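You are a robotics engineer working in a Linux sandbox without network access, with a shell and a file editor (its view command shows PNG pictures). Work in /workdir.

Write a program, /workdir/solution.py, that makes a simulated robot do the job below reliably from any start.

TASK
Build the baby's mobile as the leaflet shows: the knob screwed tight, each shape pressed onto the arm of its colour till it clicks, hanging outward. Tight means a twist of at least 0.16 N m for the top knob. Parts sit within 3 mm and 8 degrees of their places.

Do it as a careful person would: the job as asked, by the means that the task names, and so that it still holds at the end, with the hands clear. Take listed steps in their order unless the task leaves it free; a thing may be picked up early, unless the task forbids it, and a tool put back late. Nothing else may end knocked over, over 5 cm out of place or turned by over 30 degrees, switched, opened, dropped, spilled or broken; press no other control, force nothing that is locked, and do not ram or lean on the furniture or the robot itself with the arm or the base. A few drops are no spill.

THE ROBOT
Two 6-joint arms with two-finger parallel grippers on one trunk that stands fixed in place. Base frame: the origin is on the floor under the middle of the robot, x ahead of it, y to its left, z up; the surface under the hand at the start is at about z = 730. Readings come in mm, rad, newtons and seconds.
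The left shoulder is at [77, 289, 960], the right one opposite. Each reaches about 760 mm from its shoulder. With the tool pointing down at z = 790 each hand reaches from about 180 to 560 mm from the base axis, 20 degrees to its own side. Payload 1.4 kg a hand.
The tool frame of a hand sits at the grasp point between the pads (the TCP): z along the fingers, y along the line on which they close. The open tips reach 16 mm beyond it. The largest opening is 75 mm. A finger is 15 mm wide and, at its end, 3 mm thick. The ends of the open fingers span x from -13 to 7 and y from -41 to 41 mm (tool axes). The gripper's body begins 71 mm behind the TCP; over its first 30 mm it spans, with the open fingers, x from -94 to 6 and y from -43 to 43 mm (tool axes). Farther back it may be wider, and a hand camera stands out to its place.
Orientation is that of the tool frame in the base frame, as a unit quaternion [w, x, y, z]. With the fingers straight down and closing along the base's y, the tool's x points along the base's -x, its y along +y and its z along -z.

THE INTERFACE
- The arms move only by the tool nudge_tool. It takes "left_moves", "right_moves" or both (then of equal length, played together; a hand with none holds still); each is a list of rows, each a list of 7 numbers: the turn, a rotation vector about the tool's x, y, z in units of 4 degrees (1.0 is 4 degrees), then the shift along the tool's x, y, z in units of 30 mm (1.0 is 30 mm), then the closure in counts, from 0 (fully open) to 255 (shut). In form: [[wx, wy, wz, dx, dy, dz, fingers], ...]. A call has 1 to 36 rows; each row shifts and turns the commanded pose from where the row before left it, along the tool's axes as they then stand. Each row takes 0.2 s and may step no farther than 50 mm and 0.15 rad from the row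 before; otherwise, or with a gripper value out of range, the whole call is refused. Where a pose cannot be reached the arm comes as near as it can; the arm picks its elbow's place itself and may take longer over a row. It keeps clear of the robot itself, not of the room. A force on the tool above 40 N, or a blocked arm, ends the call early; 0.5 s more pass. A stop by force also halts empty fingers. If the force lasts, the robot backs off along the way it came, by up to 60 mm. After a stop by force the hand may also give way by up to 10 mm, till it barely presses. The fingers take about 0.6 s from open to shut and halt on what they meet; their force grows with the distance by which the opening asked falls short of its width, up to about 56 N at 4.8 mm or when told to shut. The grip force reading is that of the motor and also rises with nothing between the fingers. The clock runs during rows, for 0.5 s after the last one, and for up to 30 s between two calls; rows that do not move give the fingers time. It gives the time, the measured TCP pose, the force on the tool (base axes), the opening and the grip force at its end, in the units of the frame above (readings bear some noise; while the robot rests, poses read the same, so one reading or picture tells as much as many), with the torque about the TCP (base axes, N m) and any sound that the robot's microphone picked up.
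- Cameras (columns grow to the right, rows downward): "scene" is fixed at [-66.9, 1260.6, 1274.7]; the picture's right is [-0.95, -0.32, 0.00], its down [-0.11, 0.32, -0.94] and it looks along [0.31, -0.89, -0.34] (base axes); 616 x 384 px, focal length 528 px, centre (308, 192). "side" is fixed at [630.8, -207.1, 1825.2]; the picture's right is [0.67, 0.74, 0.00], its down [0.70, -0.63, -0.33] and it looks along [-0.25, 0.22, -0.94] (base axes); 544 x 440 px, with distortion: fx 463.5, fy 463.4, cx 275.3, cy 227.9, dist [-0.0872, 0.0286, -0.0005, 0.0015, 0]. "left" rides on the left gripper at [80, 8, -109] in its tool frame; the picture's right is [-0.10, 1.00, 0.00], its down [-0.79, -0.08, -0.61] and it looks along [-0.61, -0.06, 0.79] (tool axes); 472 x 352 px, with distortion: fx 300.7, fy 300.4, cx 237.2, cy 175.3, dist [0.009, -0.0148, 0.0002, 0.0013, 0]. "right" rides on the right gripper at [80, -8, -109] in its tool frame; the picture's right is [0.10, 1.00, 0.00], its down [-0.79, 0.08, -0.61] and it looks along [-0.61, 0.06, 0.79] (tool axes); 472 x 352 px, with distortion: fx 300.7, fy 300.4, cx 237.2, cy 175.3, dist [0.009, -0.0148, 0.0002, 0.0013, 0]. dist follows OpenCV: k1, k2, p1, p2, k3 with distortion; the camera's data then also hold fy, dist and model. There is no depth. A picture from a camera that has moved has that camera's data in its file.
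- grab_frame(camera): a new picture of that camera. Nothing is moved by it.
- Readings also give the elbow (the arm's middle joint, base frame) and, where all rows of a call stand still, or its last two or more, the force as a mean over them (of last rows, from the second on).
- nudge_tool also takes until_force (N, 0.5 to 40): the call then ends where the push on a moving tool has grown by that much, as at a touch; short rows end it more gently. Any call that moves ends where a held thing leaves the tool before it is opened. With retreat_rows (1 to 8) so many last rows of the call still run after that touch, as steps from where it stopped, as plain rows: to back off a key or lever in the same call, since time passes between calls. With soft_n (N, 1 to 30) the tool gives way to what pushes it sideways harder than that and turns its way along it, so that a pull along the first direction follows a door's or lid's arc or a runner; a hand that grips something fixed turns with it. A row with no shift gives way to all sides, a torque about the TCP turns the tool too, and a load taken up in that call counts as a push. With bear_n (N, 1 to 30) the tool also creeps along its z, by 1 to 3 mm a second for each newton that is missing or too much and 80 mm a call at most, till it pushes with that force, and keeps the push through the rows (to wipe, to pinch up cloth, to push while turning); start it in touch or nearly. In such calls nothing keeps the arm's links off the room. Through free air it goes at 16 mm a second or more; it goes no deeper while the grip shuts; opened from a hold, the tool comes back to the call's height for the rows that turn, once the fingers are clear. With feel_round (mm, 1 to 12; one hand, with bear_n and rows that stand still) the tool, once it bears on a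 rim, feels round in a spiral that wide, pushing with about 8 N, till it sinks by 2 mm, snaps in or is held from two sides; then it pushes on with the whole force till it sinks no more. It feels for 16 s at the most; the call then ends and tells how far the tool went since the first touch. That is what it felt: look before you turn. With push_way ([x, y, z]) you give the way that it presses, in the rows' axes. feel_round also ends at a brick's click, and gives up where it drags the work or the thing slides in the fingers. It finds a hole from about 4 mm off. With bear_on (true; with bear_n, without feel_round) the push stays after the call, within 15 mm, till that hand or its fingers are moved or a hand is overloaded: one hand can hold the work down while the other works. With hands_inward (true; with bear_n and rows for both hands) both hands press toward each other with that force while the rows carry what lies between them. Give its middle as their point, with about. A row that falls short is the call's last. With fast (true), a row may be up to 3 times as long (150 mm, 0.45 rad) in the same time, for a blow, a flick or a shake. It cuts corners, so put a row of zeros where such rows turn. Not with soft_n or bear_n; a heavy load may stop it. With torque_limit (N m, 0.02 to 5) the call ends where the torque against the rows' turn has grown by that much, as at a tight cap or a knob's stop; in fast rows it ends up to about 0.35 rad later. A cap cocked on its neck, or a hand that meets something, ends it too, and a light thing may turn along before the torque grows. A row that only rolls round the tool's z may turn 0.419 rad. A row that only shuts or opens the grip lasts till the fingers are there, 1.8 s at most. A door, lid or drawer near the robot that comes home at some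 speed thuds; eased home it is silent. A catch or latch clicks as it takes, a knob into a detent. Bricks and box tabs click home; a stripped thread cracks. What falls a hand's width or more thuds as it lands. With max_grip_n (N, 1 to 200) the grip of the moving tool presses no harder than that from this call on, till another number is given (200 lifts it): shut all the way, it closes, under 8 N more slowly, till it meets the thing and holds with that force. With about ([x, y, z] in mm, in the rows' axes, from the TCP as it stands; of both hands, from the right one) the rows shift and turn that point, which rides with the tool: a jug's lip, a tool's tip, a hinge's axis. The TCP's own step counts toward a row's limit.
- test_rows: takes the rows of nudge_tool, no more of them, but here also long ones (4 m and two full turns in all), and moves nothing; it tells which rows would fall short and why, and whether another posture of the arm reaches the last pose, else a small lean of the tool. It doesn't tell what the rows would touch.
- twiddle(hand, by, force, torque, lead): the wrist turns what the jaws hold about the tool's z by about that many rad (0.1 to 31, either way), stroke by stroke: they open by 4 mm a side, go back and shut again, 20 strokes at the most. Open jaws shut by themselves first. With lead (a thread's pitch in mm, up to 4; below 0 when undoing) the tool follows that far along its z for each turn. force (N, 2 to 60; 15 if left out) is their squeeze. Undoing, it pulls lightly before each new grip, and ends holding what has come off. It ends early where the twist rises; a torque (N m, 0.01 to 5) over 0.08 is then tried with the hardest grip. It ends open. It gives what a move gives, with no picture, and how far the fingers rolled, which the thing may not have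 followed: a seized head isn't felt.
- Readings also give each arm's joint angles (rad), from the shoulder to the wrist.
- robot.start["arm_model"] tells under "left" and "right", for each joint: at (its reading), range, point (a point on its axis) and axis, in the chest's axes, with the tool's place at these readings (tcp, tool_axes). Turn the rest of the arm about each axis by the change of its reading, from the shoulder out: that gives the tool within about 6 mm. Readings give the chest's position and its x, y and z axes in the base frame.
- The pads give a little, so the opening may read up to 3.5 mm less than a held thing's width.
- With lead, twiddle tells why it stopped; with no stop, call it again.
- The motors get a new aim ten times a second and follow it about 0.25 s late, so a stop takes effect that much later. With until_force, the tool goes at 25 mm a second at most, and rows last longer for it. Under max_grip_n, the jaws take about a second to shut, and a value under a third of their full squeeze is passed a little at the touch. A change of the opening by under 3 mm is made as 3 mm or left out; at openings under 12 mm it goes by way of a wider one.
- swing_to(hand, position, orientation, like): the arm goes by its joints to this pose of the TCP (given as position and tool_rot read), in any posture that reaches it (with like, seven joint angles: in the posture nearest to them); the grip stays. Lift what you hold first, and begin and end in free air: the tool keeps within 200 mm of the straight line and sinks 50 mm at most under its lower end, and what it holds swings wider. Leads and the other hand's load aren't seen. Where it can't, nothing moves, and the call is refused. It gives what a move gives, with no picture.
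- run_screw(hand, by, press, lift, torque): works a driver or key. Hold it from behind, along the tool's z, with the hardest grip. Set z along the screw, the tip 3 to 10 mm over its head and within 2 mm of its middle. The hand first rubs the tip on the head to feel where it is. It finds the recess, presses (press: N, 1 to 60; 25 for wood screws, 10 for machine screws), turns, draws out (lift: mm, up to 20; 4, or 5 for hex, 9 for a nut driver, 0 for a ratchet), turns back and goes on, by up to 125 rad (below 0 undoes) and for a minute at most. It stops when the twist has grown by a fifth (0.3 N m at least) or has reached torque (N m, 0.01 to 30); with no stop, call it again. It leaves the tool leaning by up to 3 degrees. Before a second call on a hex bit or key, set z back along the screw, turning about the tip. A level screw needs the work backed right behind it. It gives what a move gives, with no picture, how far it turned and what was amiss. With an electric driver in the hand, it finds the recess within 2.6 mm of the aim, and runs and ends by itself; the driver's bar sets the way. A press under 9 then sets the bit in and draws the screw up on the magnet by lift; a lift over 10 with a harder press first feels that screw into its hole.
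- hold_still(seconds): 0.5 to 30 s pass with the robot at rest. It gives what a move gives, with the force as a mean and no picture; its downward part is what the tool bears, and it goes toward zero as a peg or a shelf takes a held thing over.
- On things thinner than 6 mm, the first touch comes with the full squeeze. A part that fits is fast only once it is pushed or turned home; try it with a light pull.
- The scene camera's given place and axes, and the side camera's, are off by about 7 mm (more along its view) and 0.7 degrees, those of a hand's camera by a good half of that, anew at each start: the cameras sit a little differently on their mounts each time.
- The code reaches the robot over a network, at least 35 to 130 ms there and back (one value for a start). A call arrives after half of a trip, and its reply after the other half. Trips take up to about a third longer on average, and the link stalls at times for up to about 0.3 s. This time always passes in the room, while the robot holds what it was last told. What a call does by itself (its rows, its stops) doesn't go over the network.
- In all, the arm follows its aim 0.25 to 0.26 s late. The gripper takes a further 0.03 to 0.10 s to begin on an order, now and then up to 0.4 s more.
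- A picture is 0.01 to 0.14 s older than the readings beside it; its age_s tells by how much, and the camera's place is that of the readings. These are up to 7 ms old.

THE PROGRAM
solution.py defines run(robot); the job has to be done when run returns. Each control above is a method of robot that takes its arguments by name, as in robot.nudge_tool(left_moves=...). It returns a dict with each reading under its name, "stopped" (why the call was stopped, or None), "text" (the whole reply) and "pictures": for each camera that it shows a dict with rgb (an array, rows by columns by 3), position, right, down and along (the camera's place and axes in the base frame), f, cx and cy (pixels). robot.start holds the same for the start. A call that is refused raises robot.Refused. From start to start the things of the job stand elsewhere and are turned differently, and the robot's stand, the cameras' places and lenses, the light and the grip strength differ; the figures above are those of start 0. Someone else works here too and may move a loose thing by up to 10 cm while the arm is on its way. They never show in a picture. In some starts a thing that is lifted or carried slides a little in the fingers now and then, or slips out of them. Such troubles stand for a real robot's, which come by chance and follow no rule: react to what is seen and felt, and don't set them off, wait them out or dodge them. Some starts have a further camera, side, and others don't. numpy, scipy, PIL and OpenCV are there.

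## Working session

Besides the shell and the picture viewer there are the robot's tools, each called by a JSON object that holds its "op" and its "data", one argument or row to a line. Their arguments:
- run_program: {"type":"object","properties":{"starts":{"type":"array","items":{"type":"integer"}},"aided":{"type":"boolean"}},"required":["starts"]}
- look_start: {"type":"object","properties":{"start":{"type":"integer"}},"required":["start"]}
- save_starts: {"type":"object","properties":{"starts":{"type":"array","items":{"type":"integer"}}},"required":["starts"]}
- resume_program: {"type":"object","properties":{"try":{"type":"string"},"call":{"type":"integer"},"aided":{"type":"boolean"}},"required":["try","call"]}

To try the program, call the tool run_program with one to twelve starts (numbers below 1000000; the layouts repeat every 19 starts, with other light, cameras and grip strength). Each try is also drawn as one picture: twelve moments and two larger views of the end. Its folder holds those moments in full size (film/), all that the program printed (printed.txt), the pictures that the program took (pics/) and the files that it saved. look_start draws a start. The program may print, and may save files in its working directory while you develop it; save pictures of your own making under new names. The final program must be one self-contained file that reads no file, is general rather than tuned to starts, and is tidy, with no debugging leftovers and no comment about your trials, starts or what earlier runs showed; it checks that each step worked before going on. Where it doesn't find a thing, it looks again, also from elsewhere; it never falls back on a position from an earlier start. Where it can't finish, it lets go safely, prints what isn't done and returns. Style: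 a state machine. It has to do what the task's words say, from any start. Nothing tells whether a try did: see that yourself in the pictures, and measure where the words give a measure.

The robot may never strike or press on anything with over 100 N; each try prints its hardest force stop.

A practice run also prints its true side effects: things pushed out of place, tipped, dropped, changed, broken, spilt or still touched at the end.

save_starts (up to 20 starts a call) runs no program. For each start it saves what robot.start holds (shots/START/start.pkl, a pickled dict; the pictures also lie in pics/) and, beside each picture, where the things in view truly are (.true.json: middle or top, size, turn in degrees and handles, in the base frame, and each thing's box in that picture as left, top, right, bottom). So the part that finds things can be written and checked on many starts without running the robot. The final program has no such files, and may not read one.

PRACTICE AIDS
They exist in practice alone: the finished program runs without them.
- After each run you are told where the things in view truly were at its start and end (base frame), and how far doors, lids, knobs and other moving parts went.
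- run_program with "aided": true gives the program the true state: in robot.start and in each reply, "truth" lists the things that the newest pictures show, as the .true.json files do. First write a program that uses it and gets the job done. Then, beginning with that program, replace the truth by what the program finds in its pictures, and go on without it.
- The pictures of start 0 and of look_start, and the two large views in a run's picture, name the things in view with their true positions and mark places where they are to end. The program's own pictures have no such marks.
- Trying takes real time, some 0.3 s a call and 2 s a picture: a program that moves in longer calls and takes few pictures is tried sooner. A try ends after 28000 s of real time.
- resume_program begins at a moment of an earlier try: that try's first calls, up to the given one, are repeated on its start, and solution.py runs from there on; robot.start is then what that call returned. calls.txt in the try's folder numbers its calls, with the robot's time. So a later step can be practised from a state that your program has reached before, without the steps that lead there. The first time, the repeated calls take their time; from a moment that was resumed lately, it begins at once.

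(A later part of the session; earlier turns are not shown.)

```bash
cd /workdir && cat src/g_move.py
```

```text
# ---------------------------------------------------------------------------------------------------------------------
# Moving

# How far each joint trails its command while it moves, and how far it stands off it on average.
LAG = np.array([1.0, 4.0, 2.0, 9.0, 10.0, 12.0]) / 1000
DROOP = np.array([0.0, 0.0, -4.0, 0.0, 0.0, 0.0]) / 1000
MOST_DROOP = np.array([8, 22, 22, 40, 40, 30]) / 1000
SHAKE = np.array([2, 8, -8, -25, 25, 25]) / 1000
ROW_GRAIN = np.array([0.1] * 3 + [0.01 * DEGREE] * 3)  # the robot rounds each row to this
VIEW_RISE = -17  # degrees by which a camera looks past its target, so that the fingers don't hide it
PARKED = np.array([-0.35, -0.1, 1.65, 1.5, np.pi / 2, 0])


class Setback(Exception):
    """A step has gone wrong, and the state machine has to take stock."""


class Cell:
    """The robot's two hands and what they know of the world."""

    def __init__(self, robot):
        self.robot, self.world, self.clicked = robot, World(), False
        self.take(robot.start)
        self.hands = {side: Hand(self, side) for side in SIDES}

    def listen(self, reply):
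        self.clicked |= any(word in str(reply.get("heard")) for word in ("snap", "click"))
        return reply

    def take(self, reply):
        self.reply = self.listen(reply)
        for side in SIDES:
            self.world.read(side, arm_joints(side, self.read_pose(side)), max(0.0, reply[side + "_opening"]))

    def read_pose(self, side):
        w, x, y, z = self.reply[side + "_tool_rot"]
        return frame(self.reply[side + "_position"], Rotation.from_quat([x, y, z, w]).as_matrix())


class Hand:
    def __init__(self, cell, side):
        self.cell, self.world, self.side = cell, cell.world, side
        self.command, self.closure, self.heading, self.droop = cell.read_pose(side), 0, np.zeros(6), DROOP
        self.astray = True  # whether the robot's command may differ from the one kept here

    @property
    def other(self):
        return self.cell.hands[OTHER[self.side]]

    @property
    def pose(self):
        return self.world.pose(self.side)

    @property
    def joints(self):
        return self.world.joints[self.side]

    @property
    def opening(self):
        return self.world.opening[self.side]

    @property
    def force(self):
        reply = self.cell.reply
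        return np.array(reply.get(self.side + "_mean force", reply[self.side + "_force"]), float)

    @property
    def torque(self):
        return np.array(self.cell.reply[self.side + "_wrist_torque"], float)

    def command_for(self, joints):
        return tool_pose(self.side, np.clip(joints, LOWEST + 0.005, HIGHEST - 0.005))

    def play(self, poses, pace=45.0, rest=1, **options):
        """Sends the command straight from pose to pose, by some mm a row at most, and lets it rest for some rows."""
        if self.astray:
            self.resync()
        command, rows = self.command, []
        for pose in poses or [command]:
            change, start = between(command, pose), command
            count = int(max(norm(change[:3]), 320 * norm(change[3:])) / pace) + 1
            for k in range(1, count + 1):
                step = (between(command, start @ untwist(change * k / count)) / ROW_GRAIN).round() * ROW_GRAIN
                rows.append([*(step[3:] / (4 * DEGREE)).tolist(), *(step[:3] / 30).tolist(), self.closure])
                command = command @ untwist(step)
        rows += [[0] * 6 + [self.closure]] * rest
        for first in range(0, len(rows), 36):
            reply = self.cell.robot.nudge_tool(**{self.side + "_moves": rows[first:first + 36]}, **options)
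            self.cell.take(reply)
            trouble = reply["stopped"] or next((reply[key] for key in reply if "out of reach" in key), None)
            if trouble:
                for hand in self.cell.hands.values():
                    hand.command, hand.astray = self.cell.read_pose(hand.side), True
                raise Setback(f"the {self.side} hand was stopped: {trouble}")
        self.command = command

    def resync(self):
        """After a call that has moved the command by an unknown amount, sets it anew to where the hand is."""
        self.droop, self.astray = DROOP, False
        self.command = tool_pose(self.side, np.clip(self.joints + DROOP, LOWEST + 0.02, HIGHEST - 0.02))
        x, y, z, w = Rotation.from_matrix(self.command[:3, :3]).as_quat().tolist()
        with suppress(self.cell.robot.Refused):
            reply = self.cell.robot.swing_to(hand=self.side, position=self.command[:3, 3].tolist(), orientation=[w, x, y, z],
                                             like=self.cell.reply[self.side + "_joint angles"])
            self.cell.take(reply)

    def aim(self, joints, coming_from):
        """The command with which the joints come to rest at these readings."""
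        self.heading = np.where(np.abs(joints - coming_from) > LAG / 2, np.sign(joints - coming_from), self.heading)
        return joints + self.droop + 0.8 * LAG * self.heading

    def learn(self, gain=0.5):
        """After a move through free air, notes how far the joints stand off their command."""
        offset = arm_joints(self.side, self.command) - self.joints - 0.8 * LAG * self.heading
        if not (np.abs(offset) < 2 * MOST_DROOP + 0.02).all():
            self.astray = True
            raise Setback(f"the {self.side} hand hasn't followed its command")
        self.droop = np.clip(self.droop + gain * (offset - self.droop), -1.6 * MOST_DROOP, 1.6 * MOST_DROOP)
        if (np.abs(offset) > MOST_DROOP + 0.003).any() and not self.world.children(self.side):
            log('resync', offset * 1000)
            self.resync()

    def reach(self, pose):
        joints = self.world.joints_for(self.side, pose)
        if leeway(joints) < -0.03:
            raise Setback(f"out of the {self.side} hand's reach")
        return joints

    def make_room(self, joints, gap=90):
        """Parks the other hand, if it is empty and this one would come near it at these readings."""
        if not self.world.children(self.other.side) and arms_gap(self.world, self.world.joints | {self.side: joints}) < gap:
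            self.other.travel(PARKED, polite=True)

    def travel(self, joints, margin=14.0, polite=False):
        """Goes to these joint readings by a route that keeps clear of everything; if polite, the other hand stays."""
        if not polite:
            self.make_room(joints)
        path = Obstacles(self.world, self.side).route(self.joints, joints, self.opening, margin)
        if path is None and not polite and not self.world.children(self.other.side):
            self.other.travel(PARKED, polite=True)
            path = Obstacles(self.world, self.side).route(self.joints, joints, self.opening, margin / 2)
        if path is None:
            raise Setback(f"no way for the {self.side} hand")
        path = [arm_joints(self.side, self.command)] + path[1:-1] + [self.aim(joints, path[-2])]
        pace = 60 if self.world.children(self.side) else 85
        poses = []
        for start, end in zip(path, path[1:]):
            parts = np.linspace(0, 1, int(max(2, LEVERS @ np.abs(end - start) / pace)) + 1)[1:]
            eased = 0.5 * parts + 0.25 * (1 - np.cos(np.pi * parts))
            poses += [self.command_for(start + (end - start) * part) for part in eased]
        self.play(poses, rest=2)
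        self.learn()

    def line(self, pose, pace=12.0, free=True):
        """Goes straight to a true pose; free tells that nothing will be touched there."""
        self.play([self.command_for(self.aim(self.reach(pose), self.joints))], pace)
        if free:
            self.learn()

    def push(self, pose, force, point, pace=3.0):
        """Gives the command with which the tool, held up at this true pose, pushes with a force at one of its points."""
        joints = self.reach(pose)
        self.heading = np.zeros(6)
        self.play([self.command_for(joints + self.droop + self.world.give(self.side, joints, force, point))], pace, rest=2)

    def sweep(self, poses, force=np.zeros(3), fast=False):
        """Goes through some true poses without a stop, pushing with a force."""
        path = [self.joints] + [self.reach(pose) for pose in poses]
        commands = [self.command_for(self.aim(end, start) + self.world.give(self.side, end, force))
                    for start, end in zip(path, path[1:])]
        self.play(commands, 135 if fast else 45, rest=2, fast=fast)

    def miss(self, pose, point):
        """How far a point of the tool frame is from where a true pose has it."""
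        return carried(pose, np.asarray(point, float)) - carried(self.pose, np.asarray(point, float))

    def settle(self, pose, point, within, tries):
        """Shakes the joints free of their friction and corrects the command, till a point of the tool is in place."""
        self.heading = np.zeros(6)
        for attempt in range(tries):
            joints = self.reach(pose) + self.droop
            self.play([self.command_for(joints + SHAKE * (-1) ** k * (1 - k / 8)) for k in range(9)], rest=0)
            if self.force[2] > 12:
                raise Setback(f"the {self.side} hand rests on something")
            self.learn(0.4 if attempt else 0.7)
            log('   settle', self.miss(pose, point))
            if norm(self.miss(pose, point) * (1, 1, 0.4)) < within:
                break

    def shove(self, way, point):
        """Shifts a point of the tool frame by the first three joints alone, as the wrist's friction would lead it astray."""
        points, axes, tool = self.world.chain(self.side, self.joints)
        change = np.linalg.solve(np.cross(axes[:3], carried(tool, point) - points[:3]).T, way)
        self.play([self.command_for(arm_joints(self.side, self.command) + np.append(change, np.zeros(3)))])

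    def withdraw(self):
        """If the hand is close to something, takes a load up, or empty fingers back, by the way that frees it best."""
        obstacles, start, back = Obstacles(self.world, self.side), self.pose, -self.pose[:3, 2]

        def gaps(way):
            joints = self.world.joints_for(self.side, frame(way) @ start)
            return obstacles.gaps(joints, self.opening).clip(None, 14) if leeway(joints) > 0 else np.full(4, -FAR)

        now = obstacles.gaps(self.joints, self.opening).clip(None, 14)
        directions = (UP, unit(3 * UP + back)) if self.world.children(self.side) else (back, UP, unit(back + UP))
        ways = [length * direction for direction in directions for length in (45, 30, 20)]
        ways = [way for way in ways if all((gaps(part * way) > np.minimum(now, 3) - 1)[:3].all() for part in (0.3, 0.65, 1))]
        if ways and now.min() < 14:
            self.line(frame(max(ways, key=lambda way: gaps(way).sum().round())) @ start, 6)

    def set_down(self):
        """Lowers the load till it or the hand is about to touch what lies under it."""
        obstacles, start = Obstacles(self.world, self.side), self.pose
        depth = 0
        while obstacles.spare(self.world.joints_for(self.side, shift(z=-depth - 2) @ start), self.opening, 0.5) > 0:
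            depth += 2
        self.line(shift(z=-depth) @ start, 8, free=False)

    def open(self, opening=FULL_OPENING):
        closure = int(np.clip(round(255 * (1 - opening / FULL_OPENING)), 0, 255))
        if closure != self.closure:
            self.closure = closure
            self.play([])

    def grip(self, newtons=200):
        self.closure = 255
        self.play([], rest=4, max_grip_n=newtons)

    def sight(self):
        reply = self.cell.listen(self.cell.robot.grab_frame(camera=self.side))
        return Sight(self.world, self.side, reply["pictures"][self.side])

    def look(self):
        sight = self.sight()
        sight.study()
        return sight

    def vantage(self, targets, distances, direction=UP, within=60, avoid=(), through=(), others=()):
        """Joint readings from which the camera has a clear view of some points, or None.

        The view comes from near one direction and across those to avoid. The things named in through may be in its way.
        The arm stays well away from the other one, as it stands and at the readings in others.
        """
        world, targets = self.world, np.atleast_2d(targets)
        ways = RANDOM.normal(size=(40000, 3))
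        ways /= norm(ways, axis=1, keepdims=True)
        ways = ways[ways @ unit(direction) > np.cos(within * DEGREE)][:6000]
        rolls = np.cross(ways, RANDOM.normal(size=ways.shape))
        rolls /= norm(rolls, axis=1, keepdims=True)
        lengths = RANDOM.uniform(*distances, len(ways))
        eyes = np.tile(np.eye(4), (len(ways), 1, 1))
        eyes[:, :3] = np.stack([rolls, np.cross(rolls, ways), -ways, targets.mean(0) + ways * lengths[:, None]], 2)
        tools = eyes @ spin(AHEAD, VIEW_RISE) @ inverse(world.value[self.side, "camera"])
        joints = world.rough_joints(self.side, tools)
        cost = (posture_cost(joints) + np.abs(np.nan_to_num(joints) - self.joints) @ LEVERS / 1500
                + 1.5 * lengths / distances[0] + np.arccos(ways @ unit(direction)) / (within * DEGREE))
        for way in avoid:
            cost += 4 * np.maximum(0, np.abs(ways @ unit(way)) - 0.35)
        obstacles, screens = Obstacles(world, self.side), Obstacles(world, self.side, dict.fromkeys(through))
        order = np.argsort(cost)[:np.isfinite(cost).sum()]
        order = order[obstacles.roomy(tools[order])]
        for k in order[:400]:
            lines = np.linspace(targets, eyes[k, :3, 3], 40)[3:-4].reshape(-1, 3)
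            if screens.tree.query(lines, distance_upper_bound=8)[0].min() > 7 and screens.off_fixed(lines).min() > 5:
                gap = min(arms_gap(world, {self.side: joints[k], self.other.side: each}) for each in (self.other.joints, *others))
                if gap > 50 and obstacles.spare(joints[k], self.opening, np.array([20, 20, 22, 20])) > 0:
                    return world.joints_for(self.side, tools[k])
        return None
```

```bash
cd /workdir && for r in runs/047_start*; do echo "$r: $(grep -v '^$' $r/printed.txt | grep -c ':') $(tail -1 $r/log.txt | cut -c1-20)"; grep -i "setback\|RECOVER" -B1 $r/log.txt | grep -v "RECOVER\|^--" | cut -c1-200 | head -7; done
```

```text
runs/047_start63: 1 [840 1601s] leaflet 
[795 1505s] release (sun): the right hand was stopped: row 3 (row 3: the arm would meet the robot's body; short by 4.0 mm and 0.0 rad)
runs/047_start64: 1 [851 1574s] leaflet 
[807 1481s] stroke (knob): the left hand was stopped: row 1 (row 1: the arm can't take that pose from this posture; short by 0.0 mm and 0.07 rad)
runs/047_start67: 2 [834 1535s] leaflet 
[77 137s] pick (foot): it has been moved
[634 1178s] pick (moon): out of the right hand's reach
runs/047_start69: 0 [882 1750s] leaflet 
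runs/047_start72: 2 [903 1837s] leaflet 
[319 588s] choose (knob): no grasp in reach
[613 1166s] press (heart): out of the right hand's reach
runs/047_start73: 2 [868 1631s] leaflet 
[127 228s] pick (disc): it has been moved
[766 1417s] carry (star): the left hand was stopped: stopped in row 7 (left hand): the held thing left the tool; the commanded pose is now the measured one
runs/047_start74: 2 [871 1646s] leaflet 
[259 457s] pick (orange/purple arm): the left hand was stopped: stopped in row 6 (left hand): the held thing left the tool; the commanded pose is now the measured one
[281 494s] carry (orange/purple arm): the left hand was stopped: stopped in row 8 (left hand): the held thing left the tool; the commanded pose is now the measured one
runs/047_start75: 3 [1098 2112s] leaflet
[129 222s] slide_on (mast): out of the left hand's reach
[171 302s] pick (disc): the fingers are 0 mm apart, not 52
[178 312s] choose (disc): no grasp in reach
runs/047_start77: 0 [1034 1925s] leaflet
runs/047_start85: 5 [812 1658s] leaflet 
[796 1548s] choose (sun): no grasp in reach
[800 1579s] choose (sun): no grasp in reach
[804 1605s] choose (sun): no grasp in reach
[808 1631s] choose (sun): no grasp in reach
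runs/047_start89: 4 [1399 2651s] leaflet
[229 398s] pick (orange/purple arm): the left hand was stopped: stopped in row 6 (left hand): the held thing left the tool; the commanded pose is now the measured one
[830 1597s] carry (moon): its seat isn't where it was
[1049 1938s] hang_on (moon): it doesn't go onto its seat
[1282 2415s] pick (sun): the right hand was stopped: stopped in row 1 (right hand): the force on the tool passed its limit at 62 N (the readings are from after the stop); the commanded pose is now the
runs/047_start90: 3 [995 1931s] leaflet 
[148 267s] pick (disc): it has been moved
[758 1468s] press (moon): the right hand was stopped: stopped in row 9 (right hand): the arm was blocked; the commanded pose is now the measured one
[771 1488s] verify (moon): it doesn't show on its seat
```

```bash
cd /workdir && ./ff 047_start72 312 335 look 200; ./ff 047_start72 596 640 "" 200; ./ff 047_start75 112 190 "" 200
```

```text
--- 047_start72 312-335
[312] look#312 right board:0.99/1 foot:0.80/1 knob:1.00/0 yellow:0.96/0 pink:0.89/0 orange:0.92/0 mast:0.81/0 leaflet:1.00/0
[312] fit [-0.01 0.43 10.47 -0.09 -0.02 -0.15] 0.16 [ 2. -1.9 0.8] mast [314.92 75.1 ] [-0.11 0.06]
[313] peck 0 [-0.56 -0.28 2.43 -1.28 0.84 -0.22] [0.2 0.4 1.1]
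[314] slid [ 0.06 0.39 0.24 0.08 -0.18 -0.14] [ 3.5 -2.6 0.7]
[315] == RELEASE orange/purple arm
[317] == VERIFY orange/purple arm
[318] look#318 left board:0.93/1 foot:0.96/1 sun:0.98/0 star:0.89/0 fish:0.87/0 moon:0.81/0 disc:1.00/0 yellow:0.97/5 pink:0.95/1 orange:0.96/0 | MISS mast s0.33 f0.20 c0.92 x7 L75 sh0.31
[319] look#319 right board:0.98/3 foot:0.81/2 knob:1.00/0 yellow:0.96/2 pink:0.92/0 orange:0.85/0 mast:0.90/0 leaflet:1.00/0
[319] seated [ 0.06 0.1 -0.57 0.06 0.03 -0.13] [-0.1 0.01] 0.20484143085277706
[319] == CHOOSE orange/purple arm
[319] choose (knob): no grasp in reach
[319] == RECOVER knob
[321] look#321 left board:0.96/2 pink:0.95/4 yellow:0.96/1 disc:1.00/0 orange:0.97/0 foot:0.97/0 sun:0.93/0 star:0.90/0 fish:0.90/0 moon:0.85/0
[321] == CHOOSE knob
[321] == LOCATE knob
[324] look#324 left board:1.00/1 knob:0.92/5
[324] == CHOOSE knob
[324] == PICK knob left cost 0.4 w 29 seat lean 20/20
[327] look#327 left board:0.94/3 knob:0.88/3 leaflet:1.00/29 star:0.93/0
[329] look#329 left knob:0.90/3 leaflet:1.00/3 star:1.00/1
[332] at grasp [-0.72 0.11 -0.43] [-5.2 0.7 2.1]
[333] gripped 28.4 29.2
[335] look#335 left board:0.97/7 leaflet:0.93/4 star:0.96/1 knob:0.82/1
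[335] lifted 28.4 [-0.66 0.24 -0.93 0.42 0.41 -0. ]
[335] == CARRY knob
--- 047_start72 596-640
[596] gripped 16.8 18.0
[598] lifted 16.8 [ 0.05 0.25 -0.31 1.58 -0.79 -1.91]
[598] == CARRY heart
[601] == HANG_ON heart
[606] fit [-1.26 -0.69 16.39 -0.39 0.27 -0.07] 0.14 [-0.8 0.3 -0.2] mast [318.1 76.43] [-0.02 0.04]
[610] fit [ 0.49 -0.47 12.95 0.07 -0.25 0.14] 0.14 [ 1.8 0.1 -0.2] mast [318.02 76.34] [-0.03 0.04]
[611] peck 0 [ 0.18 -1.14 4.2 -1.62 -0.89 0.15] [-3.4 -1.7 2. ]
[613] fit [ 0.16 -0.15 4.47 -1.81 -1.1 0.02] 0.22 [-3.4 -1.7 2. ] mast [317.88 76.44] [-0.06 -0.06]
[613] == PRESS heart
[613] press (heart): out of the right hand's reach
[613] == RECOVER heart
[614] == RELEASE heart
[616] == VERIFY heart
[618] seated [-0.06 -0.15 1.41 -1.27 -0.01 0.16] [-0.19 0.12] 0.1819729260997124
[618] == CHOOSE heart
[618] == TURN knob
[624] top grip 28.4 58.2
[625] hub stroke 172.5 180 [ 0.86 -1.55 -1.47] [-0.05 -0.11 0.39] [0.77 0.61 1.15]
[626] resync [ -1.23 -6.39 2.71 2.33 1.47 -34.14]
[630] after turn [316.65 75.61 739.41] [0.23 0.09] [305, 80, 760], 176.0, 0 [305, 80, 856], -8.0, 0) 21.447316709155302
[630] == TURN knob
[637] top grip 28.1 58.4
[638] hub stroke 22.5 21.447316709155302 [-3.8 1.87 -0.14] [ 0.02 -0.11 0.44] [-0.76 0.01 0.51]
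--- 047_start75 112-190
[116] fit [-0.96 -0.86 40.73 -0.21 0.45 0.09] 0.20 [ 2.1 1.6 -1.1] mast [352.9 101.13] [-0.56 0.01]
[123] fit [-0.76 -0.08 34.2 -0.05 0.02 0.04] 0.20 [ 2.7 1. -1.4] mast [352.37 100.51] [-0.09 -0.05]
[129] fit [ 0.09 1.3 33.22 0.13 -0.16 61.62] 0.38 [ 2.4 0.9 -3.4] mast [350.42 100.73] [ 0.17 -0.16]
[129] slide_on (mast): out of the left hand's reach
[129] == RECOVER mast
[132] == CHOOSE mast
[132] == LOCATE mast
[135] == CHOOSE mast
[135] == CARRY mast
[138] == SLIDE_ON mast
[144] fit [-0.23 0.42 40.32 0.02 -0.1 -0.25] 0.17 [ 2.3 2.6 -3.1] mast [351.52 99.59] [ 0.31 -0.14]
[148] fit [-0.41 0.61 33.99 -0.05 0.16 -0.24] 0.17 [-3.5 -1.1 0.1] mast [351.54 99.26] [ 0.06 -0.09]
[152] fit [ 0.54 0.47 34.44 0.05 -0.29 -0.36] 0.41 [-1.7 0.4 -0.7] mast [351.07 100.29] [ 0.23 -0.09]
[153] peck 0 [ 0.96 1.58 22.93 0.87 -1.73 -0.34] [-2.2 -0.7 1.3]
[154] slid [ 0.85 0.38 -0.36 0.3 0. -0.13] [-1.3 0.1 3.3]
[155] == RELEASE mast
[157] == VERIFY mast
[159] seated [ 0.33 0.23 0.13 -0.1 0.06 -0.16] [-0.1 -0.02] 0.24732944554340897
[159] == CHOOSE mast
[159] == LOCATE moon
[161] == CHOOSE moon
[161] == PICK disc left cost 1.7 w 52 seat lean 48/50
[170] at grasp [-0.58 -0.21 -0.94] [-5.5 -0.2 2.5]
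[171] gripped 0.0 52
[171] pick (disc): the fingers are 0 mm apart, not 52
[171] == RECOVER disc
[175] == CHOOSE disc
[175] == LOCATE disc
[178] == CHOOSE disc
[178] choose (disc): no grasp in reach
[178] == RECOVER disc
[180] == CHOOSE disc
[180] == LOCATE disc
[182] == CHOOSE disc
[182] == PICK disc left cost 2.0 w 52 seat lean 50/50
[190] at grasp [ 0.96 0.36 -0.19] [-2.5 -0.6 1.9]
```

```bash
cd /workdir && cat dev/q2.py; dev/r.sh dev/q2.py 047_start72 605 622 heart | cut -c1-220; grep -n -i "snap\|click" runs/047_start72/log.txt | cut -c1-120 | head; grep -n "seated" runs/047_start72/log.txt | cut -c1-130
```

```text
run,a,b,name=sys.argv[1],int(sys.argv[2]),int(sys.argv[3]),TRUE[sys.argv[4]]
last=None
for n,nm,kw,o in pickle.load(open(f'runs/{run}/calls.pkl','rb')):
    T={t['name']:t for t in o.get('truth') or []}
    if a<=n<=b and nm!='grab_frame':
        s='left' if 'left_moves' in kw else 'right'
        print(n,s,len(kw.get(s+'_moves',[])),np.array(o[s+'_position']).round(),np.array(o[s+'_force']).round(),*((T[name]['centre'],T[name]['yaw'],T[name]['tilt']) if name in T else ()))
607 right 2 [306. -40. 964.] [-1.  1.  2.] [305.0, -30.0, 921.0] -91.0 2
608 right 9 [304. -41. 962.] [ 2.  0. -0.] [304.0, -31.0, 919.0] -91.0 1
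611 right 2 [304. -40. 954.] [-3. -2.  2.] [304.0, -32.0, 911.0] -91.0 1
614 right 3 [304. -40. 954.] [-2. -1.  2.] [304.0, -32.0, 911.0] -91.0 1
615 right 2 [304. -40. 952.] [-0. -0.  2.] [304.0, -31.0, 908.0] -91.0 0
616 right 5 [305. -85. 952.] [ 3.  0. -3.] [304.0, -31.0, 908.0] -91.0 0
619 left 2 [ 221.   29. 1067.] [1. 0. 0.] [304.0, -31.0, 908.0] -91.0 0
620 left 11 [307.  84. 990.] [-3.  2. -2.] [304.0, -31.0, 908.0] -91.0 0
622 left 5 [310.  85. 968.] [ 0. -1.  2.] [304.0, -31.0, 908.0] -91.0 0
484:[521 995s]    nudge_tool heard: snap
532:[564 1066s]    nudge_tool heard: snap
675:[711 1412s]    nudge_tool heard: snap
744:[781 1580s]    nudge_tool heard: snap
827:[865 1756s]    nudge_tool heard: snap
130:[160 291s] seated [-0.23 -0.15  0.3   0.22 -0.01  0.05] [-0.2  -0.14] 0.6943586563932681
179:[208 384s] seated [-0.03  0.08 -0.67  0.03  0.15 -0.28] [-0.15  0.06] 0.16226966053189326
212:[240 442s] seated [-0.    0.06 -0.27 -0.02 -0.02  0.05] [-0.04  0.03] 0.1835364093710682
257:[283 518s] seated [-0.01 -0.26 -0.32  0.5  -0.03  0.01] [-0.04  0.01] 0.17369790551027886
294:[319 588s] seated [ 0.06  0.1  -0.57  0.06  0.03 -0.13] [-0.1   0.01] 0.20484143085277706
338:[360 668s] seated [-0.06 -0.01 -0.84  0.34  0.07 -0.  ] [-0.12  0.01] 0.13779445282475836
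490:[526 999s] seated [ 0.16  0.01 -0.14  0.91  0.38 -3.34] [-1.06 -1.44] 0.12795016185276056
538:[569 1071s] seated [ 0.06  0.02 -0.04  1.05  0.35  1.79] [-1.39 -1.31] 0.1714576272013391
589:[618 1172s] seated [-0.06 -0.15  1.41 -1.27 -0.01  0.16] [-0.19  0.12] 0.1819729260997124
682:[716 1419s] seated [ 0.17 -0.06 -0.04  0.66  0.33  1.45] [ 0.03 -0.96] 0.16802479942527684
750:[786 1585s] seated [ 0.15  0.07 -0.   -0.88  0.05 -3.27] [-1.61 -0.77] 0.10596530285291708
833:[870 1762s] seated [-0.09  0.06  0.26  0.03  0.22 -1.53] [0.16 0.07] 0.10351047143227973
```

```bash
cd /workdir && cat > dev/z3.py <<'EOF'
import re,glob,sys,numpy as np
SH=("cloud","fish","moon","star","heart","sun")
zs=[]
for r in sorted(glob.glob('runs/0'+sys.argv[1]+'_*')):
    cur=None;heard=False;n=0
    for l in open(r+'/log.txt'):
        m=re.search(r'== (\w+) (\S+)',l)
        if m:
            if m[1]=='PICK': heard=False
            cur=m[2]
        if 'heard: snap' in l or ('heard' in l and 'snap' in l): heard=True;n+=1
        if 'seated' in l and cur in SH:
            v=[float(x) for x in re.search(r'seated \[(.*?)\]',l)[1].split()]
            if heard: zs.append(v[2])
            else: print(r,cur,l[:110].strip())
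    if n!=6: print(r,'snaps',n)
zs=np.array(zs);print(len(zs),zs.mean().round(2),zs.std().round(2),np.sort(zs)[-6:],np.sort(zs)[:4])
EOF
python3 dev/z3.py '4[567]'
```

```text
runs/045_start15 heart [617 1120s] seated [-0.16 -0.06  1.94 -0.51 -0.01 -2.54] [ 0.09 -0.15] 0.15742196504749942
runs/045_start18 snaps 5
runs/045_start49 heart [750 1371s] seated [ 0.17 -0.68  1.87 -0.55  0.46  2.98] [ 1.02 -1.4 ] 0.18438459060502876
runs/046_start70 snaps 5
runs/047_start72 heart [618 1172s] seated [-0.06 -0.15  1.41 -1.27 -0.01  0.16] [-0.19  0.12] 0.1819729260997124
runs/047_start72 snaps 5
runs/047_start85 snaps 5
runs/047_start90 moon [771 1488s] seated [0. 0. 0. 0. 0. 0.] [ 0.04 -3.28] 4.351906704758562
210 0.1 0.29 [0.51 0.56 0.57 0.57 0.6  1.48] [-2.91 -0.34 -0.28 -0.28]
```

```bash
cd /workdir && grep -n "" runs/047_start72/calls.txt | sed -n '520,523p;611,616p' | cut -c1-260; cat > /tmp/z4.py <<'EOF'
j=job_of('047_start72',613);w=j.world;h=j.hand;print(j.state,h.side,h.joints.round(2),LOWEST.round(2),HIGHEST.round(2),j.plan.cost)
seat=j.plan.goal.seat
mast, outward = w.value["mast"], (w.value[seat.parent] @ seat.pose)[:3, 0]
print(w.joints_for(h.side,j.over_goal(2)).round(2))
w.reset("mast", leaning(mast, outward, MAST_PLAY + 0.06 * 8), 4 * WOBBLE)
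print(w.joints_for(h.side,j.over_goal(2)).round(2))
print(between(inverse(j.plan.grasp),w.value[j.part])*(1,1,1,57,57,57))
EOF
dev/r.sh /tmp/z4.py; grep -n "def leeway" -A8 src/b_kin.py; ./ff 047_start72 569 598 "" 200 | grep "==\|lifted"; cat dev/wrap.py
```

```text
520:520 993.4 s nudge_tool
521:521 994.8 s nudge_tool
522:522 996.3 s nudge_tool
523:523 997.3 s nudge_tool
611:611 1166.5 s nudge_tool
612:612 1166.6 s grab_frame
613:613 1167.0 s grab_frame
614:614 1168.7 s nudge_tool
615:615 1170.0 s nudge_tool
616:616 1171.6 s nudge_tool
State.RECOVER right [ 0.35  0.2   2.67 -1.29  0.32  0.06] [-2.   -1.3   0.5  -1.54  0.04 -2.06] [2.   2.05 2.95 1.54 3.11 2.06] 3.1099431733114686
[ 0.33  0.36  2.7  -1.66  0.29  0.2 ]
[ 0.33  0.35  2.7  -1.66  0.29  0.2 ]
[-0.31  0.05  0.06 -0.32  0.08 -0.14]
58:def leeway(joints):
59-    """How far the joints are from their nearest limit, or the wrist from standing over the shoulder; below zero beyond."""
60-    pitches = np.cumsum(joints[..., 1:4], -1) - (0, ELBOW_KINK, 0)
61-    out = SHOULDER_OFFSET + np.sin(pitches) @ (UPPER_ARM, FOREARM, WRIST_LINK)
62-    return np.nan_to_num(np.minimum(np.minimum(joints - LOWEST, HIGHEST - joints).min(-1), (out - 70) / 300), nan=-1.0)
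63-
64-
65-def weight_torques(side, joints):
66-    """The torques (N m) of the arm's own weight about its joints."""
[569] == CHOOSE cloud
[569] == TURN knob
[583] == CHOOSE knob
[583] == LOCATE foot
[586] == CHOOSE foot
[586] == PICK heart right cost 3.1 w 18 seat lean 24/90
[598] lifted 16.8 [ 0.05 0.25 -0.31 1.58 -0.79 -1.91]
[598] == CARRY heart


# ======================================================= development wrapper (not part of the final program)
import base64, io, pickle, time, zlib, traceback, enum
np.set_printoptions(precision=2, suppress=True, linewidth=200)
TRUE={'foot':'weighted foot','mast':'mobile mast','disc':'hub disc','knob':'top knob','board':'green project board','leaflet':'baby mobile leaflet'}
TRUE.update({n:n.replace('/',' and ') for n in ARMS});TRUE.update({n:f'{c} hanging {n}' for n,c in SHAPES.items()})
class _P(pickle.Pickler):
    def persistent_id(self,o):
        if isinstance(o,type) and globals().get(o.__name__) is o: return ('cls',o.__name__)
        if isinstance(o,enum.Enum): return ('enum',type(o).__name__,o.name)
        if isinstance(o,Dev): return ('robot',)
        return None
class _U(pickle.Unpickler):
    def persistent_load(self,p):
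        return globals()[p[1]] if p[0]=='cls' else globals()[p[1]][p[2]] if p[0]=='enum' else globals().get('DEV')
def dumps(o):
    f=io.BytesIO();_P(f,4).dump(o);return zlib.compress(f.getvalue(),1)
def loads(b): return _U(io.BytesIO(zlib.decompress(b))).load()
def mstr(m): return 'None' if m is None else 's%.2f f%.2f c%.2f x%.0f L%.0f sh%.2f'%m[3:9]
class Dev:
    def __init__(self,robot,n=0):
        self.r,self.n,self.start,self.Refused=robot,n,robot.start,robot.Refused
        self.lines=[];self.pics=open('pics.pkl','wb');self.calls=[];self.truth={};self.t0=time.time();self.clock=0;self.job=None
    def __getattr__(self,name):
        f=getattr(self.r,name)
        def call(**kw):
            self.n+=1
            try: o=f(**kw)
            except self.Refused as e:
                log('REFUSED',name,e);raise
            self.clock=o.get('clock',self.clock)
            for t in o.get('truth') or []: self.truth[t['name']]=t
            self.calls.append((self.n,name,kw,{k:v for k,v in o.items() if k!='pictures'}))
            extra=[l for l in o.get('text','').split('\n') if not l.startswith(('left','right','clock','chest','truth','stops so far'))]
            extra+=[f'{k}: {o[k]}' for k in o if k.startswith(('left ','right ')) and 'allow a turn' not in k]
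            if name!='grab_frame' and any(extra): log('  ',name,' | '.join(extra)[:400])
            return o
        return call
def log(*a):
    DEV.lines.append(f'[{DEV.n} {DEV.clock:.0f}s] '+' '.join(str(x) for x in a))
def say(*a):
    log(*a);_print(DEV.lines[-1])
_print=print
def errors(w,names=None):
    T=DEV.truth
    if TRUE['board'] not in T or 'board' not in w: return ''
    B=T[TRUE['board']];G=frame((*B['centre'][:2],739),UP*B['yaw']*DEGREE)@inverse(w.pose('board'))
    return '; '.join(f"{n} {(carried(G@w.pose(n),MODELS[n].middle)-T[TRUE[n]]['centre']).round().astype(int)}" for n in names or w.things() if n in w and TRUE[n] in T and n!='board')
_sight_init=Sight.__init__
def _init(self,world,side,shot):
    self.number=DEV.n
    pickle.dump((DEV.n,side,dumps(world),{k:v for k,v in shot.items() if k!='rgb'},cv2.imencode('.png',np.asarray(shot['rgb']))[1],dict(DEV.truth)),DEV.pics);DEV.pics.flush()
    _sight_init(self,world,side,shot)
_study=Sight.study
def _st(self,*a,**k):
    had=set(self.world.things());t=time.process_time();_study(self,*a,**k);now=set(self.world.things())
    log(f'look#{self.number}',self.side,'%.1fs'%(time.process_time()-t),' '.join(f"{n.split('/')[0]}:{m.support:.2f}/{m.surprise:.0f}" for n,m in self.matches.items()),
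        *[f'| MISS {n} {mstr(m)}' for n,m in self.missed.items()],*[f'| FOUND {n}' for n in now-had],*[f'| FORGOT {n}' for n in had-now])
def full(n):
    t=DEV.truth.get(TRUE[n]);return t and (n[:6],[int(x) for x in t['centre']],t['yaw'],t['tilt'])
def run(robot):
    global DEV,print
    print=say
    Sight.__init__=_init;Sight.study=_st
    DEV=Dev(robot);cks={}
    try:
        if RESUME and robot.start['clock']>1:
            js=[(n,loads(base64.b64decode(b))) for n,b in RESUME]
            DEV.n,job=min(js,key=lambda e:sum(norm(np.array(e[1].cell.reply[s+'_position'])-robot.start.get(s+'_position',0)) for s in SIDES)+abs(e[1].cell.reply['clock']-robot.start['clock'])/20)
            job.cell.clicked=False;job.cell.take(robot.start)
        else: job=Job(DEV)
        DEV.job=job
        if 'prelude' in globals(): prelude(job)
        if 'experiment' in globals() and RESUME and not EXP_AT: experiment(job)
        else:
          while job.state is not None:
            if EXP_AT and EXP_AT(job):
                if 'experiment' in globals(): experiment(job)
                break
            log('==',job.state.name,job.part,'real %.0f cpu %.0f'%(time.time()-DEV.t0,time.process_time()),*([] if job.state.name not in ('PICK','LAY') else [job.plan.side,'cost %.1f w %.0f'%(job.plan.cost,job.plan.width),'seat' if job.plan.goal.seat else job.plan.goal.pose[:2,3].round(),'lean %.0f/%.0f'%tuple(np.degrees(np.arccos(-(T@job.plan.grasp)[2,2])) for T in (job.world.pose(job.part),job.plan.goal.pose))]))
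            job.step();cks[DEV.n]=dumps(job);open('log.txt','w').write('\n'.join(DEV.lines)+'\n')
            if sum(job.setbacks.values())>STOP_AFTER: break
        cks[DEV.n]=dumps(job)
        log(errors(job.world))
    except Exception as e:
        say(traceback.format_exc()[-900:])
        try: cks[DEV.n]=dumps(job)
        except Exception: pass
    finally:
        _print('calls',DEV.n,'clock %.0f'%DEV.clock,'real %.0f'%(time.time()-DEV.t0),'cpu %.0f'%time.process_time())
        open('log.txt','w').write('\n'.join(DEV.lines)+'\n');pickle.dump(cks,open('cks.pkl','wb'));pickle.dump(DEV.calls,open('calls.pkl','wb'));DEV.pics.close()
RESUME=[]
EXP_AT=None
STOP_AFTER=8
```

```bash
cd /workdir && python3 - <<'EOF'
exec(open('dev/ed.py').read())
sub('''        """Gives the command with which the tool, held up at this true pose, pushes with a force at one of its points."""
        joints = self.reach(pose)
''','''        """Gives the command with which the tool, held up at this true pose, pushes with a force at one of its points.

        If the wrist can't take the pose, the tool stays turned as it is.
        """
        if leeway(self.world.joints_for(self.side, pose)) < 0:
            pose = frame(self.miss(pose, point)) @ self.pose
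        joints = self.reach(pose)
''')
sub('''        if not self.cell.clicked and self.misfit()[2] > (1.6 if name in SHAPES else 4):
            world.attach(name, None, PLAY)
            self.give_up_grasp("it hasn't gone home")
        world.sure.add(name)
''','''        if not self.cell.clicked and self.misfit()[2] > (0.8 if name in SHAPES else 4):
            world.attach(name, None, PLAY)
            self.give_up_grasp("it hasn't gone home")
        if name in SHAPES and not self.cell.clicked:
            print(f"The {name} sits home, though no click was heard.")
        world.sure.add(name)
''')
sub('''        """Frees the hand, and gives up the belief in a load that isn't there."""
''','''        """Frees the hand, and gives up the belief in a load that isn't there. A part just let go is still verified."""
''')
sub('''            hand.look()
        world.sure.discard(self.part)
        return State.CHOOSE
''','''            hand.look()
        if world.built_in(self.part):
            return State.CHOOSE if self.part in world.sure else State.VERIFY
        world.sure.discard(self.part)
        return State.CHOOSE
''')
EOF
grep -n "sure" src/*.py | cut -c1-170
```

```text
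src/d_est.py:25:        self.sure = set()  # the parts that have had a close look since they were last moved
src/d_est.py:70:        self.sure.discard(name)
src/d_est.py:78:            self.sure.discard(name)
src/d_est.py:165:        self.sure.discard(name)
src/d_est.py:169:        """Takes in a measurement of one pose as seen from another: the Hessian and gradient of its cost near pose."""
src/e_vis.py:216:    """How sure the height and tilt are of a thing that has been found to lie at about this pose."""
src/e_vis.py:276:        """Measures the camera's seat on the hand from the outline of the empty fingers."""
src/e_vis.py:311:            world.sure.discard(key)
src/e_vis.py:332:        own = spread(0.3, 0.3, 1.5, 5) if name in world.sure else spread(1.5, 3, 3, 6)
src/e_vis.py:485:        """Becomes sure of the loose parts that show well from close by, once no other way of lying fits them better."""
src/e_vis.py:486:        for name in [name for name in self.matches if self.world.loose(name) and name not in self.world.sure]:
src/e_vis.py:490:                    self.world.sure.add(name)
src/e_vis.py:517:        """Follows these things, the board and the surest first. Then seeks those that have moved, or notes them as missed."""
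src/e_vis.py:535:        """Seeks the mobile anew, with its mast upright. If that fails, the world stays as it was, but isn't sure of it."""
src/e_vis.py:547:            world.sure.discard("foot")
src/e_vis.py:560:            world.sure.add("foot")
src/g_move.py:43:        self.command, self.closure, self.heading, self.droop = cell.read_pose(side), 0, np.zeros(6), DROOP
src/g_move.py:84:                rows.append([*(step[3:] / (4 * DEGREE)).tolist(), *(step[:3] / 30).tolist(), self.closure])
src/g_move.py:86:        rows += [[0] * 6 + [self.closure]] * rest
src/g_move.py:225:        closure = int(np.clip(round(255 * (1 - opening / FULL_OPENING)), 0, 255))
src/g_move.py:226:        if closure != self.closure:
src/g_move.py:227:            self.closure = closure
src/g_move.py:231:        self.closure = 255
src/i_job.py:94:            return State.CARRY if quitting or self.part == "foot" or "foot" in world.sure else State.LOCATE
src/i_job.py:100:            if not (world.built_in(self.sought) or self.sought in world.sure):
src/i_job.py:176:        """Takes close looks at the part till it is sure how it lies. If it isn't there, searches the whole table."""
src/i_job.py:183:        while name not in world.sure:
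src/i_job.py:185:                sights = [self.view(world.middle(name), distances) for _ in range(3) if name in world and name not in world.sure]
src/i_job.py:187:                    world.sure.add(name)
src/i_job.py:207:            if "foot" in self.world.sure:
src/i_job.py:220:            world.sure.discard(name)
src/i_job.py:335:        """The level direction in which the part's place over its seat is least sure, and the deviation in it."""
src/i_job.py:356:            self.world.sure.discard("foot")
src/i_job.py:358:        if "foot" not in self.world.sure and self.part != "mast":
src/i_job.py:371:            self.world.sure.add("foot")
src/i_job.py:511:        world.sure.add(name)
src/i_job.py:528:        if "foot" not in world.sure or norm(carried(world.pose("knob"), KNOB_WAIST) - planned) > 9:
src/i_job.py:622:        world.sure.discard("foot")
src/i_job.py:651:        if not self.holding() and hand.closure == 255:
src/i_job.py:658:            return State.CHOOSE if self.part in world.sure else State.VERIFY
src/i_job.py:659:        world.sure.discard(self.part)
```

```bash
cd /workdir && ./mkfinal.py && python3 dev/unused.py; ./mk.py && rm -rf src_048 && cp -r src src_048; dev/r.sh dev/y3.py 047_start90 740,741,743,744 moon "orange/purple arm" 2>&1 | cut -c1-150 | head -40; df -h /workdir | tail -1; du -sh runs
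```

```text
2757 lines; 0 over 130; False
unused: []
undefined: set()
740 right rel [-105.1    0.2   11.4] mast [ 0.2 -0.3 11. ] [-0.   0.1] sd [4.66 6.   2.61]
   take leaflet s0.95 f1.00 c0.47 x1 L216 sh0.26 rel [-105.1    0.3   11.5] mast [ 0.3 -0.3 11. ] [-0.   0.1] sd [4.66 6.   2.61]
   take moon s0.88 f0.88 c0.88 x0 L285 sh0.49 rel [-105.1    0.3   11.5] mast [ 0.3 -0.3 11. ] [-0.   0.1] sd [4.62 5.98 2.52]
   no pink/tea s1.00 f0.19 c1.00 x0 L186 sh0.27
   take orange/p s0.88 f0.57 c0.90 x3 L384 sh0.77 rel [-105.8    0.1   12. ] mast [ 0.2 -0.3 10.9] [-0.2  0. ] sd [0.62 0.32 0.11]
   take knob s1.00 f0.51 c1.00 x3 L82 sh1.00 rel [-105.2    0.4   12.1] mast [ 0.1 -0.3 10.9] [0.  0.1] sd [0.48 0.27 0.11]
741 left rel [-119.8   -6.9    9.4] mast [ 0.5 -0.2 10.9] [-1.  -0.4] sd [4.6  7.76 2.66]
   take board s0.95 f0.89 c0.97 x0 L196 sh0.09 rel [-119.8   -6.9    9.4] mast [ 0.5 -0.2 10.9] [-1.  -0.4] sd [4.6  7.76 2.66]
   take leaflet s0.98 f0.98 c0.98 x0 L229 sh0.35 rel [-119.8   -6.9    9.4] mast [ 0.5 -0.2 10.9] [-1.  -0.4] sd [4.6  7.76 2.66]
   take moon s0.92 f0.98 c0.81 x7 L281 sh0.90 rel [-119.4   -6.2    9.8] mast [ 0.5 -0.3 10.9] [-0.9 -0.4] sd [4.59 7.74 2.65]
   take pink/tea s0.66 f0.64 c0.70 x9 L41 sh0.09 rel [-122.6   15.    13.5] mast [ 0.1  0.2 10.8] [ 0.5 -2.2] sd [1.2  2.07 1.92]
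   take orange/p s0.97 f0.96 c1.00 x1 L184 sh0.23 rel [-106.1    8.8    6.9] mast [ 1.   0.8 11. ] [-2.6 -4.3] sd [0.28 1.44 0.98]
   take fish s0.64 f0.73 c0.19 x6 L93 sh0.32 rel [-105.9   10.     6.3] mast [ 1.2  0.9 10.9] [-3.3 -4.5] sd [0.28 1.18 0.79]
743 left rel [-108.7    8.3   14.1] mast [ 1.2  0.9 10.9] [-3.3 -4.4] sd [4.77 6.45 4.97]
   take board s0.90 f0.82 c1.00 x0 L213 sh0.10 rel [-108.7    8.3   14.1] mast [ 1.2  0.9 10.9] [-3.3 -4.4] sd [4.77 6.45 4.97]
   take leaflet s0.98 f0.96 c0.98 x0 L229 sh0.35 rel [-108.7    8.3   14.1] mast [ 1.2  0.9 10.9] [-3.3 -4.4] sd [4.77 6.45 4.97]
   take moon s0.97 f0.99 c0.87 x3 L284 sh0.89 rel [-108.5    8.2   13.9] mast [ 1.2  0.9 10.9] [-3.2 -4.4] sd [4.76 6.44 4.96]
   take pink/tea s0.84 f0.74 c0.63 x5 L60 sh0.12 rel [-101.5   12.3   13. ] mast [ 0.3  0.1 16.1] [-1.  -3.1] sd [2.15 5.1  1.58]
   take orange/p s0.74 f0.97 c0.88 x17 L236 sh0.30 rel [-95.6   5.9  16.2] mast [ 0.1 -0.  16.4] [ 0.8 -2.7] sd [0.39 1.35 0.9 ]
   take fish s0.72 f0.94 c0.38 x13 L100 sh0.35 rel [-96.2   9.2  14.4] mast [ 0.5 -0.  16.9] [ 0.2 -2.7] sd [0.31 0.96 0.67]
744 right rel [-96.4   9.2  14.3] mast [ 0.5 -0.  16.9] [ 0.2 -2.7] sd [0.32 0.96 0.66]
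   take moon s0.77 f0.92 c0.76 x0 L370 sh0.60 rel [-96.4   9.2  14.4] mast [ 0.5 -0.  16.9] [ 0.2 -2.7] sd [0.32 0.96 0.66]
   take leaflet s0.84 f1.00 c0.35 x1 L223 sh0.26 rel [-96.4   9.2  14.3] mast [ 0.5 -0.1 16.9] [ 0.2 -2.7] sd [0.32 0.96 0.66]
   no orange/p s0.27 f0.42 c0.64 x26 L473 sh0.82
   no pink/tea s0.46 f0.00 c1.00 x2 L156 sh0.33
   no knob s0.30 f0.80 c0.20 x4 L60 sh0.91
   no orange/p s0.27 f0.42 c0.64 x25 L471 sh0.82
   no orange/p s0.29 f0.37 c0.72 x24 L496 sh0.82
   recapture orange/p mast [0.2 0.2 0.1] False
   no orange/p s0.31 f0.43 c0.70 x12 L490 sh0.88
   recapture orange/p orange/purple arm [0.3 0.3 0.3] False
   no orange/p s0.30 f0.44 c0.62 x13 L470 sh0.82
   recapture orange/p foot [2. 2. 0.] False
   no orange/p s0.31 f0.28 c0.83 x15 L488 sh0.84
   recapture orange/p mast [0.7 0.7 0.3] False
   no orange/p s0.65 f0.29 c0.91 x9 L415 sh0.96
   recapture orange/p foot [8. 8. 0.] False
   no pink/tea s0.46 f0.00 c1.00 x2 L156 sh0.33
   recapture pink/tea mast [0.2 0.2 0.1] False
   no pink/tea s0.43 f0.26 c1.00 x4 L138 sh0.33
/dev/vda        252G   16G   66G  20% /
14G	runs
```

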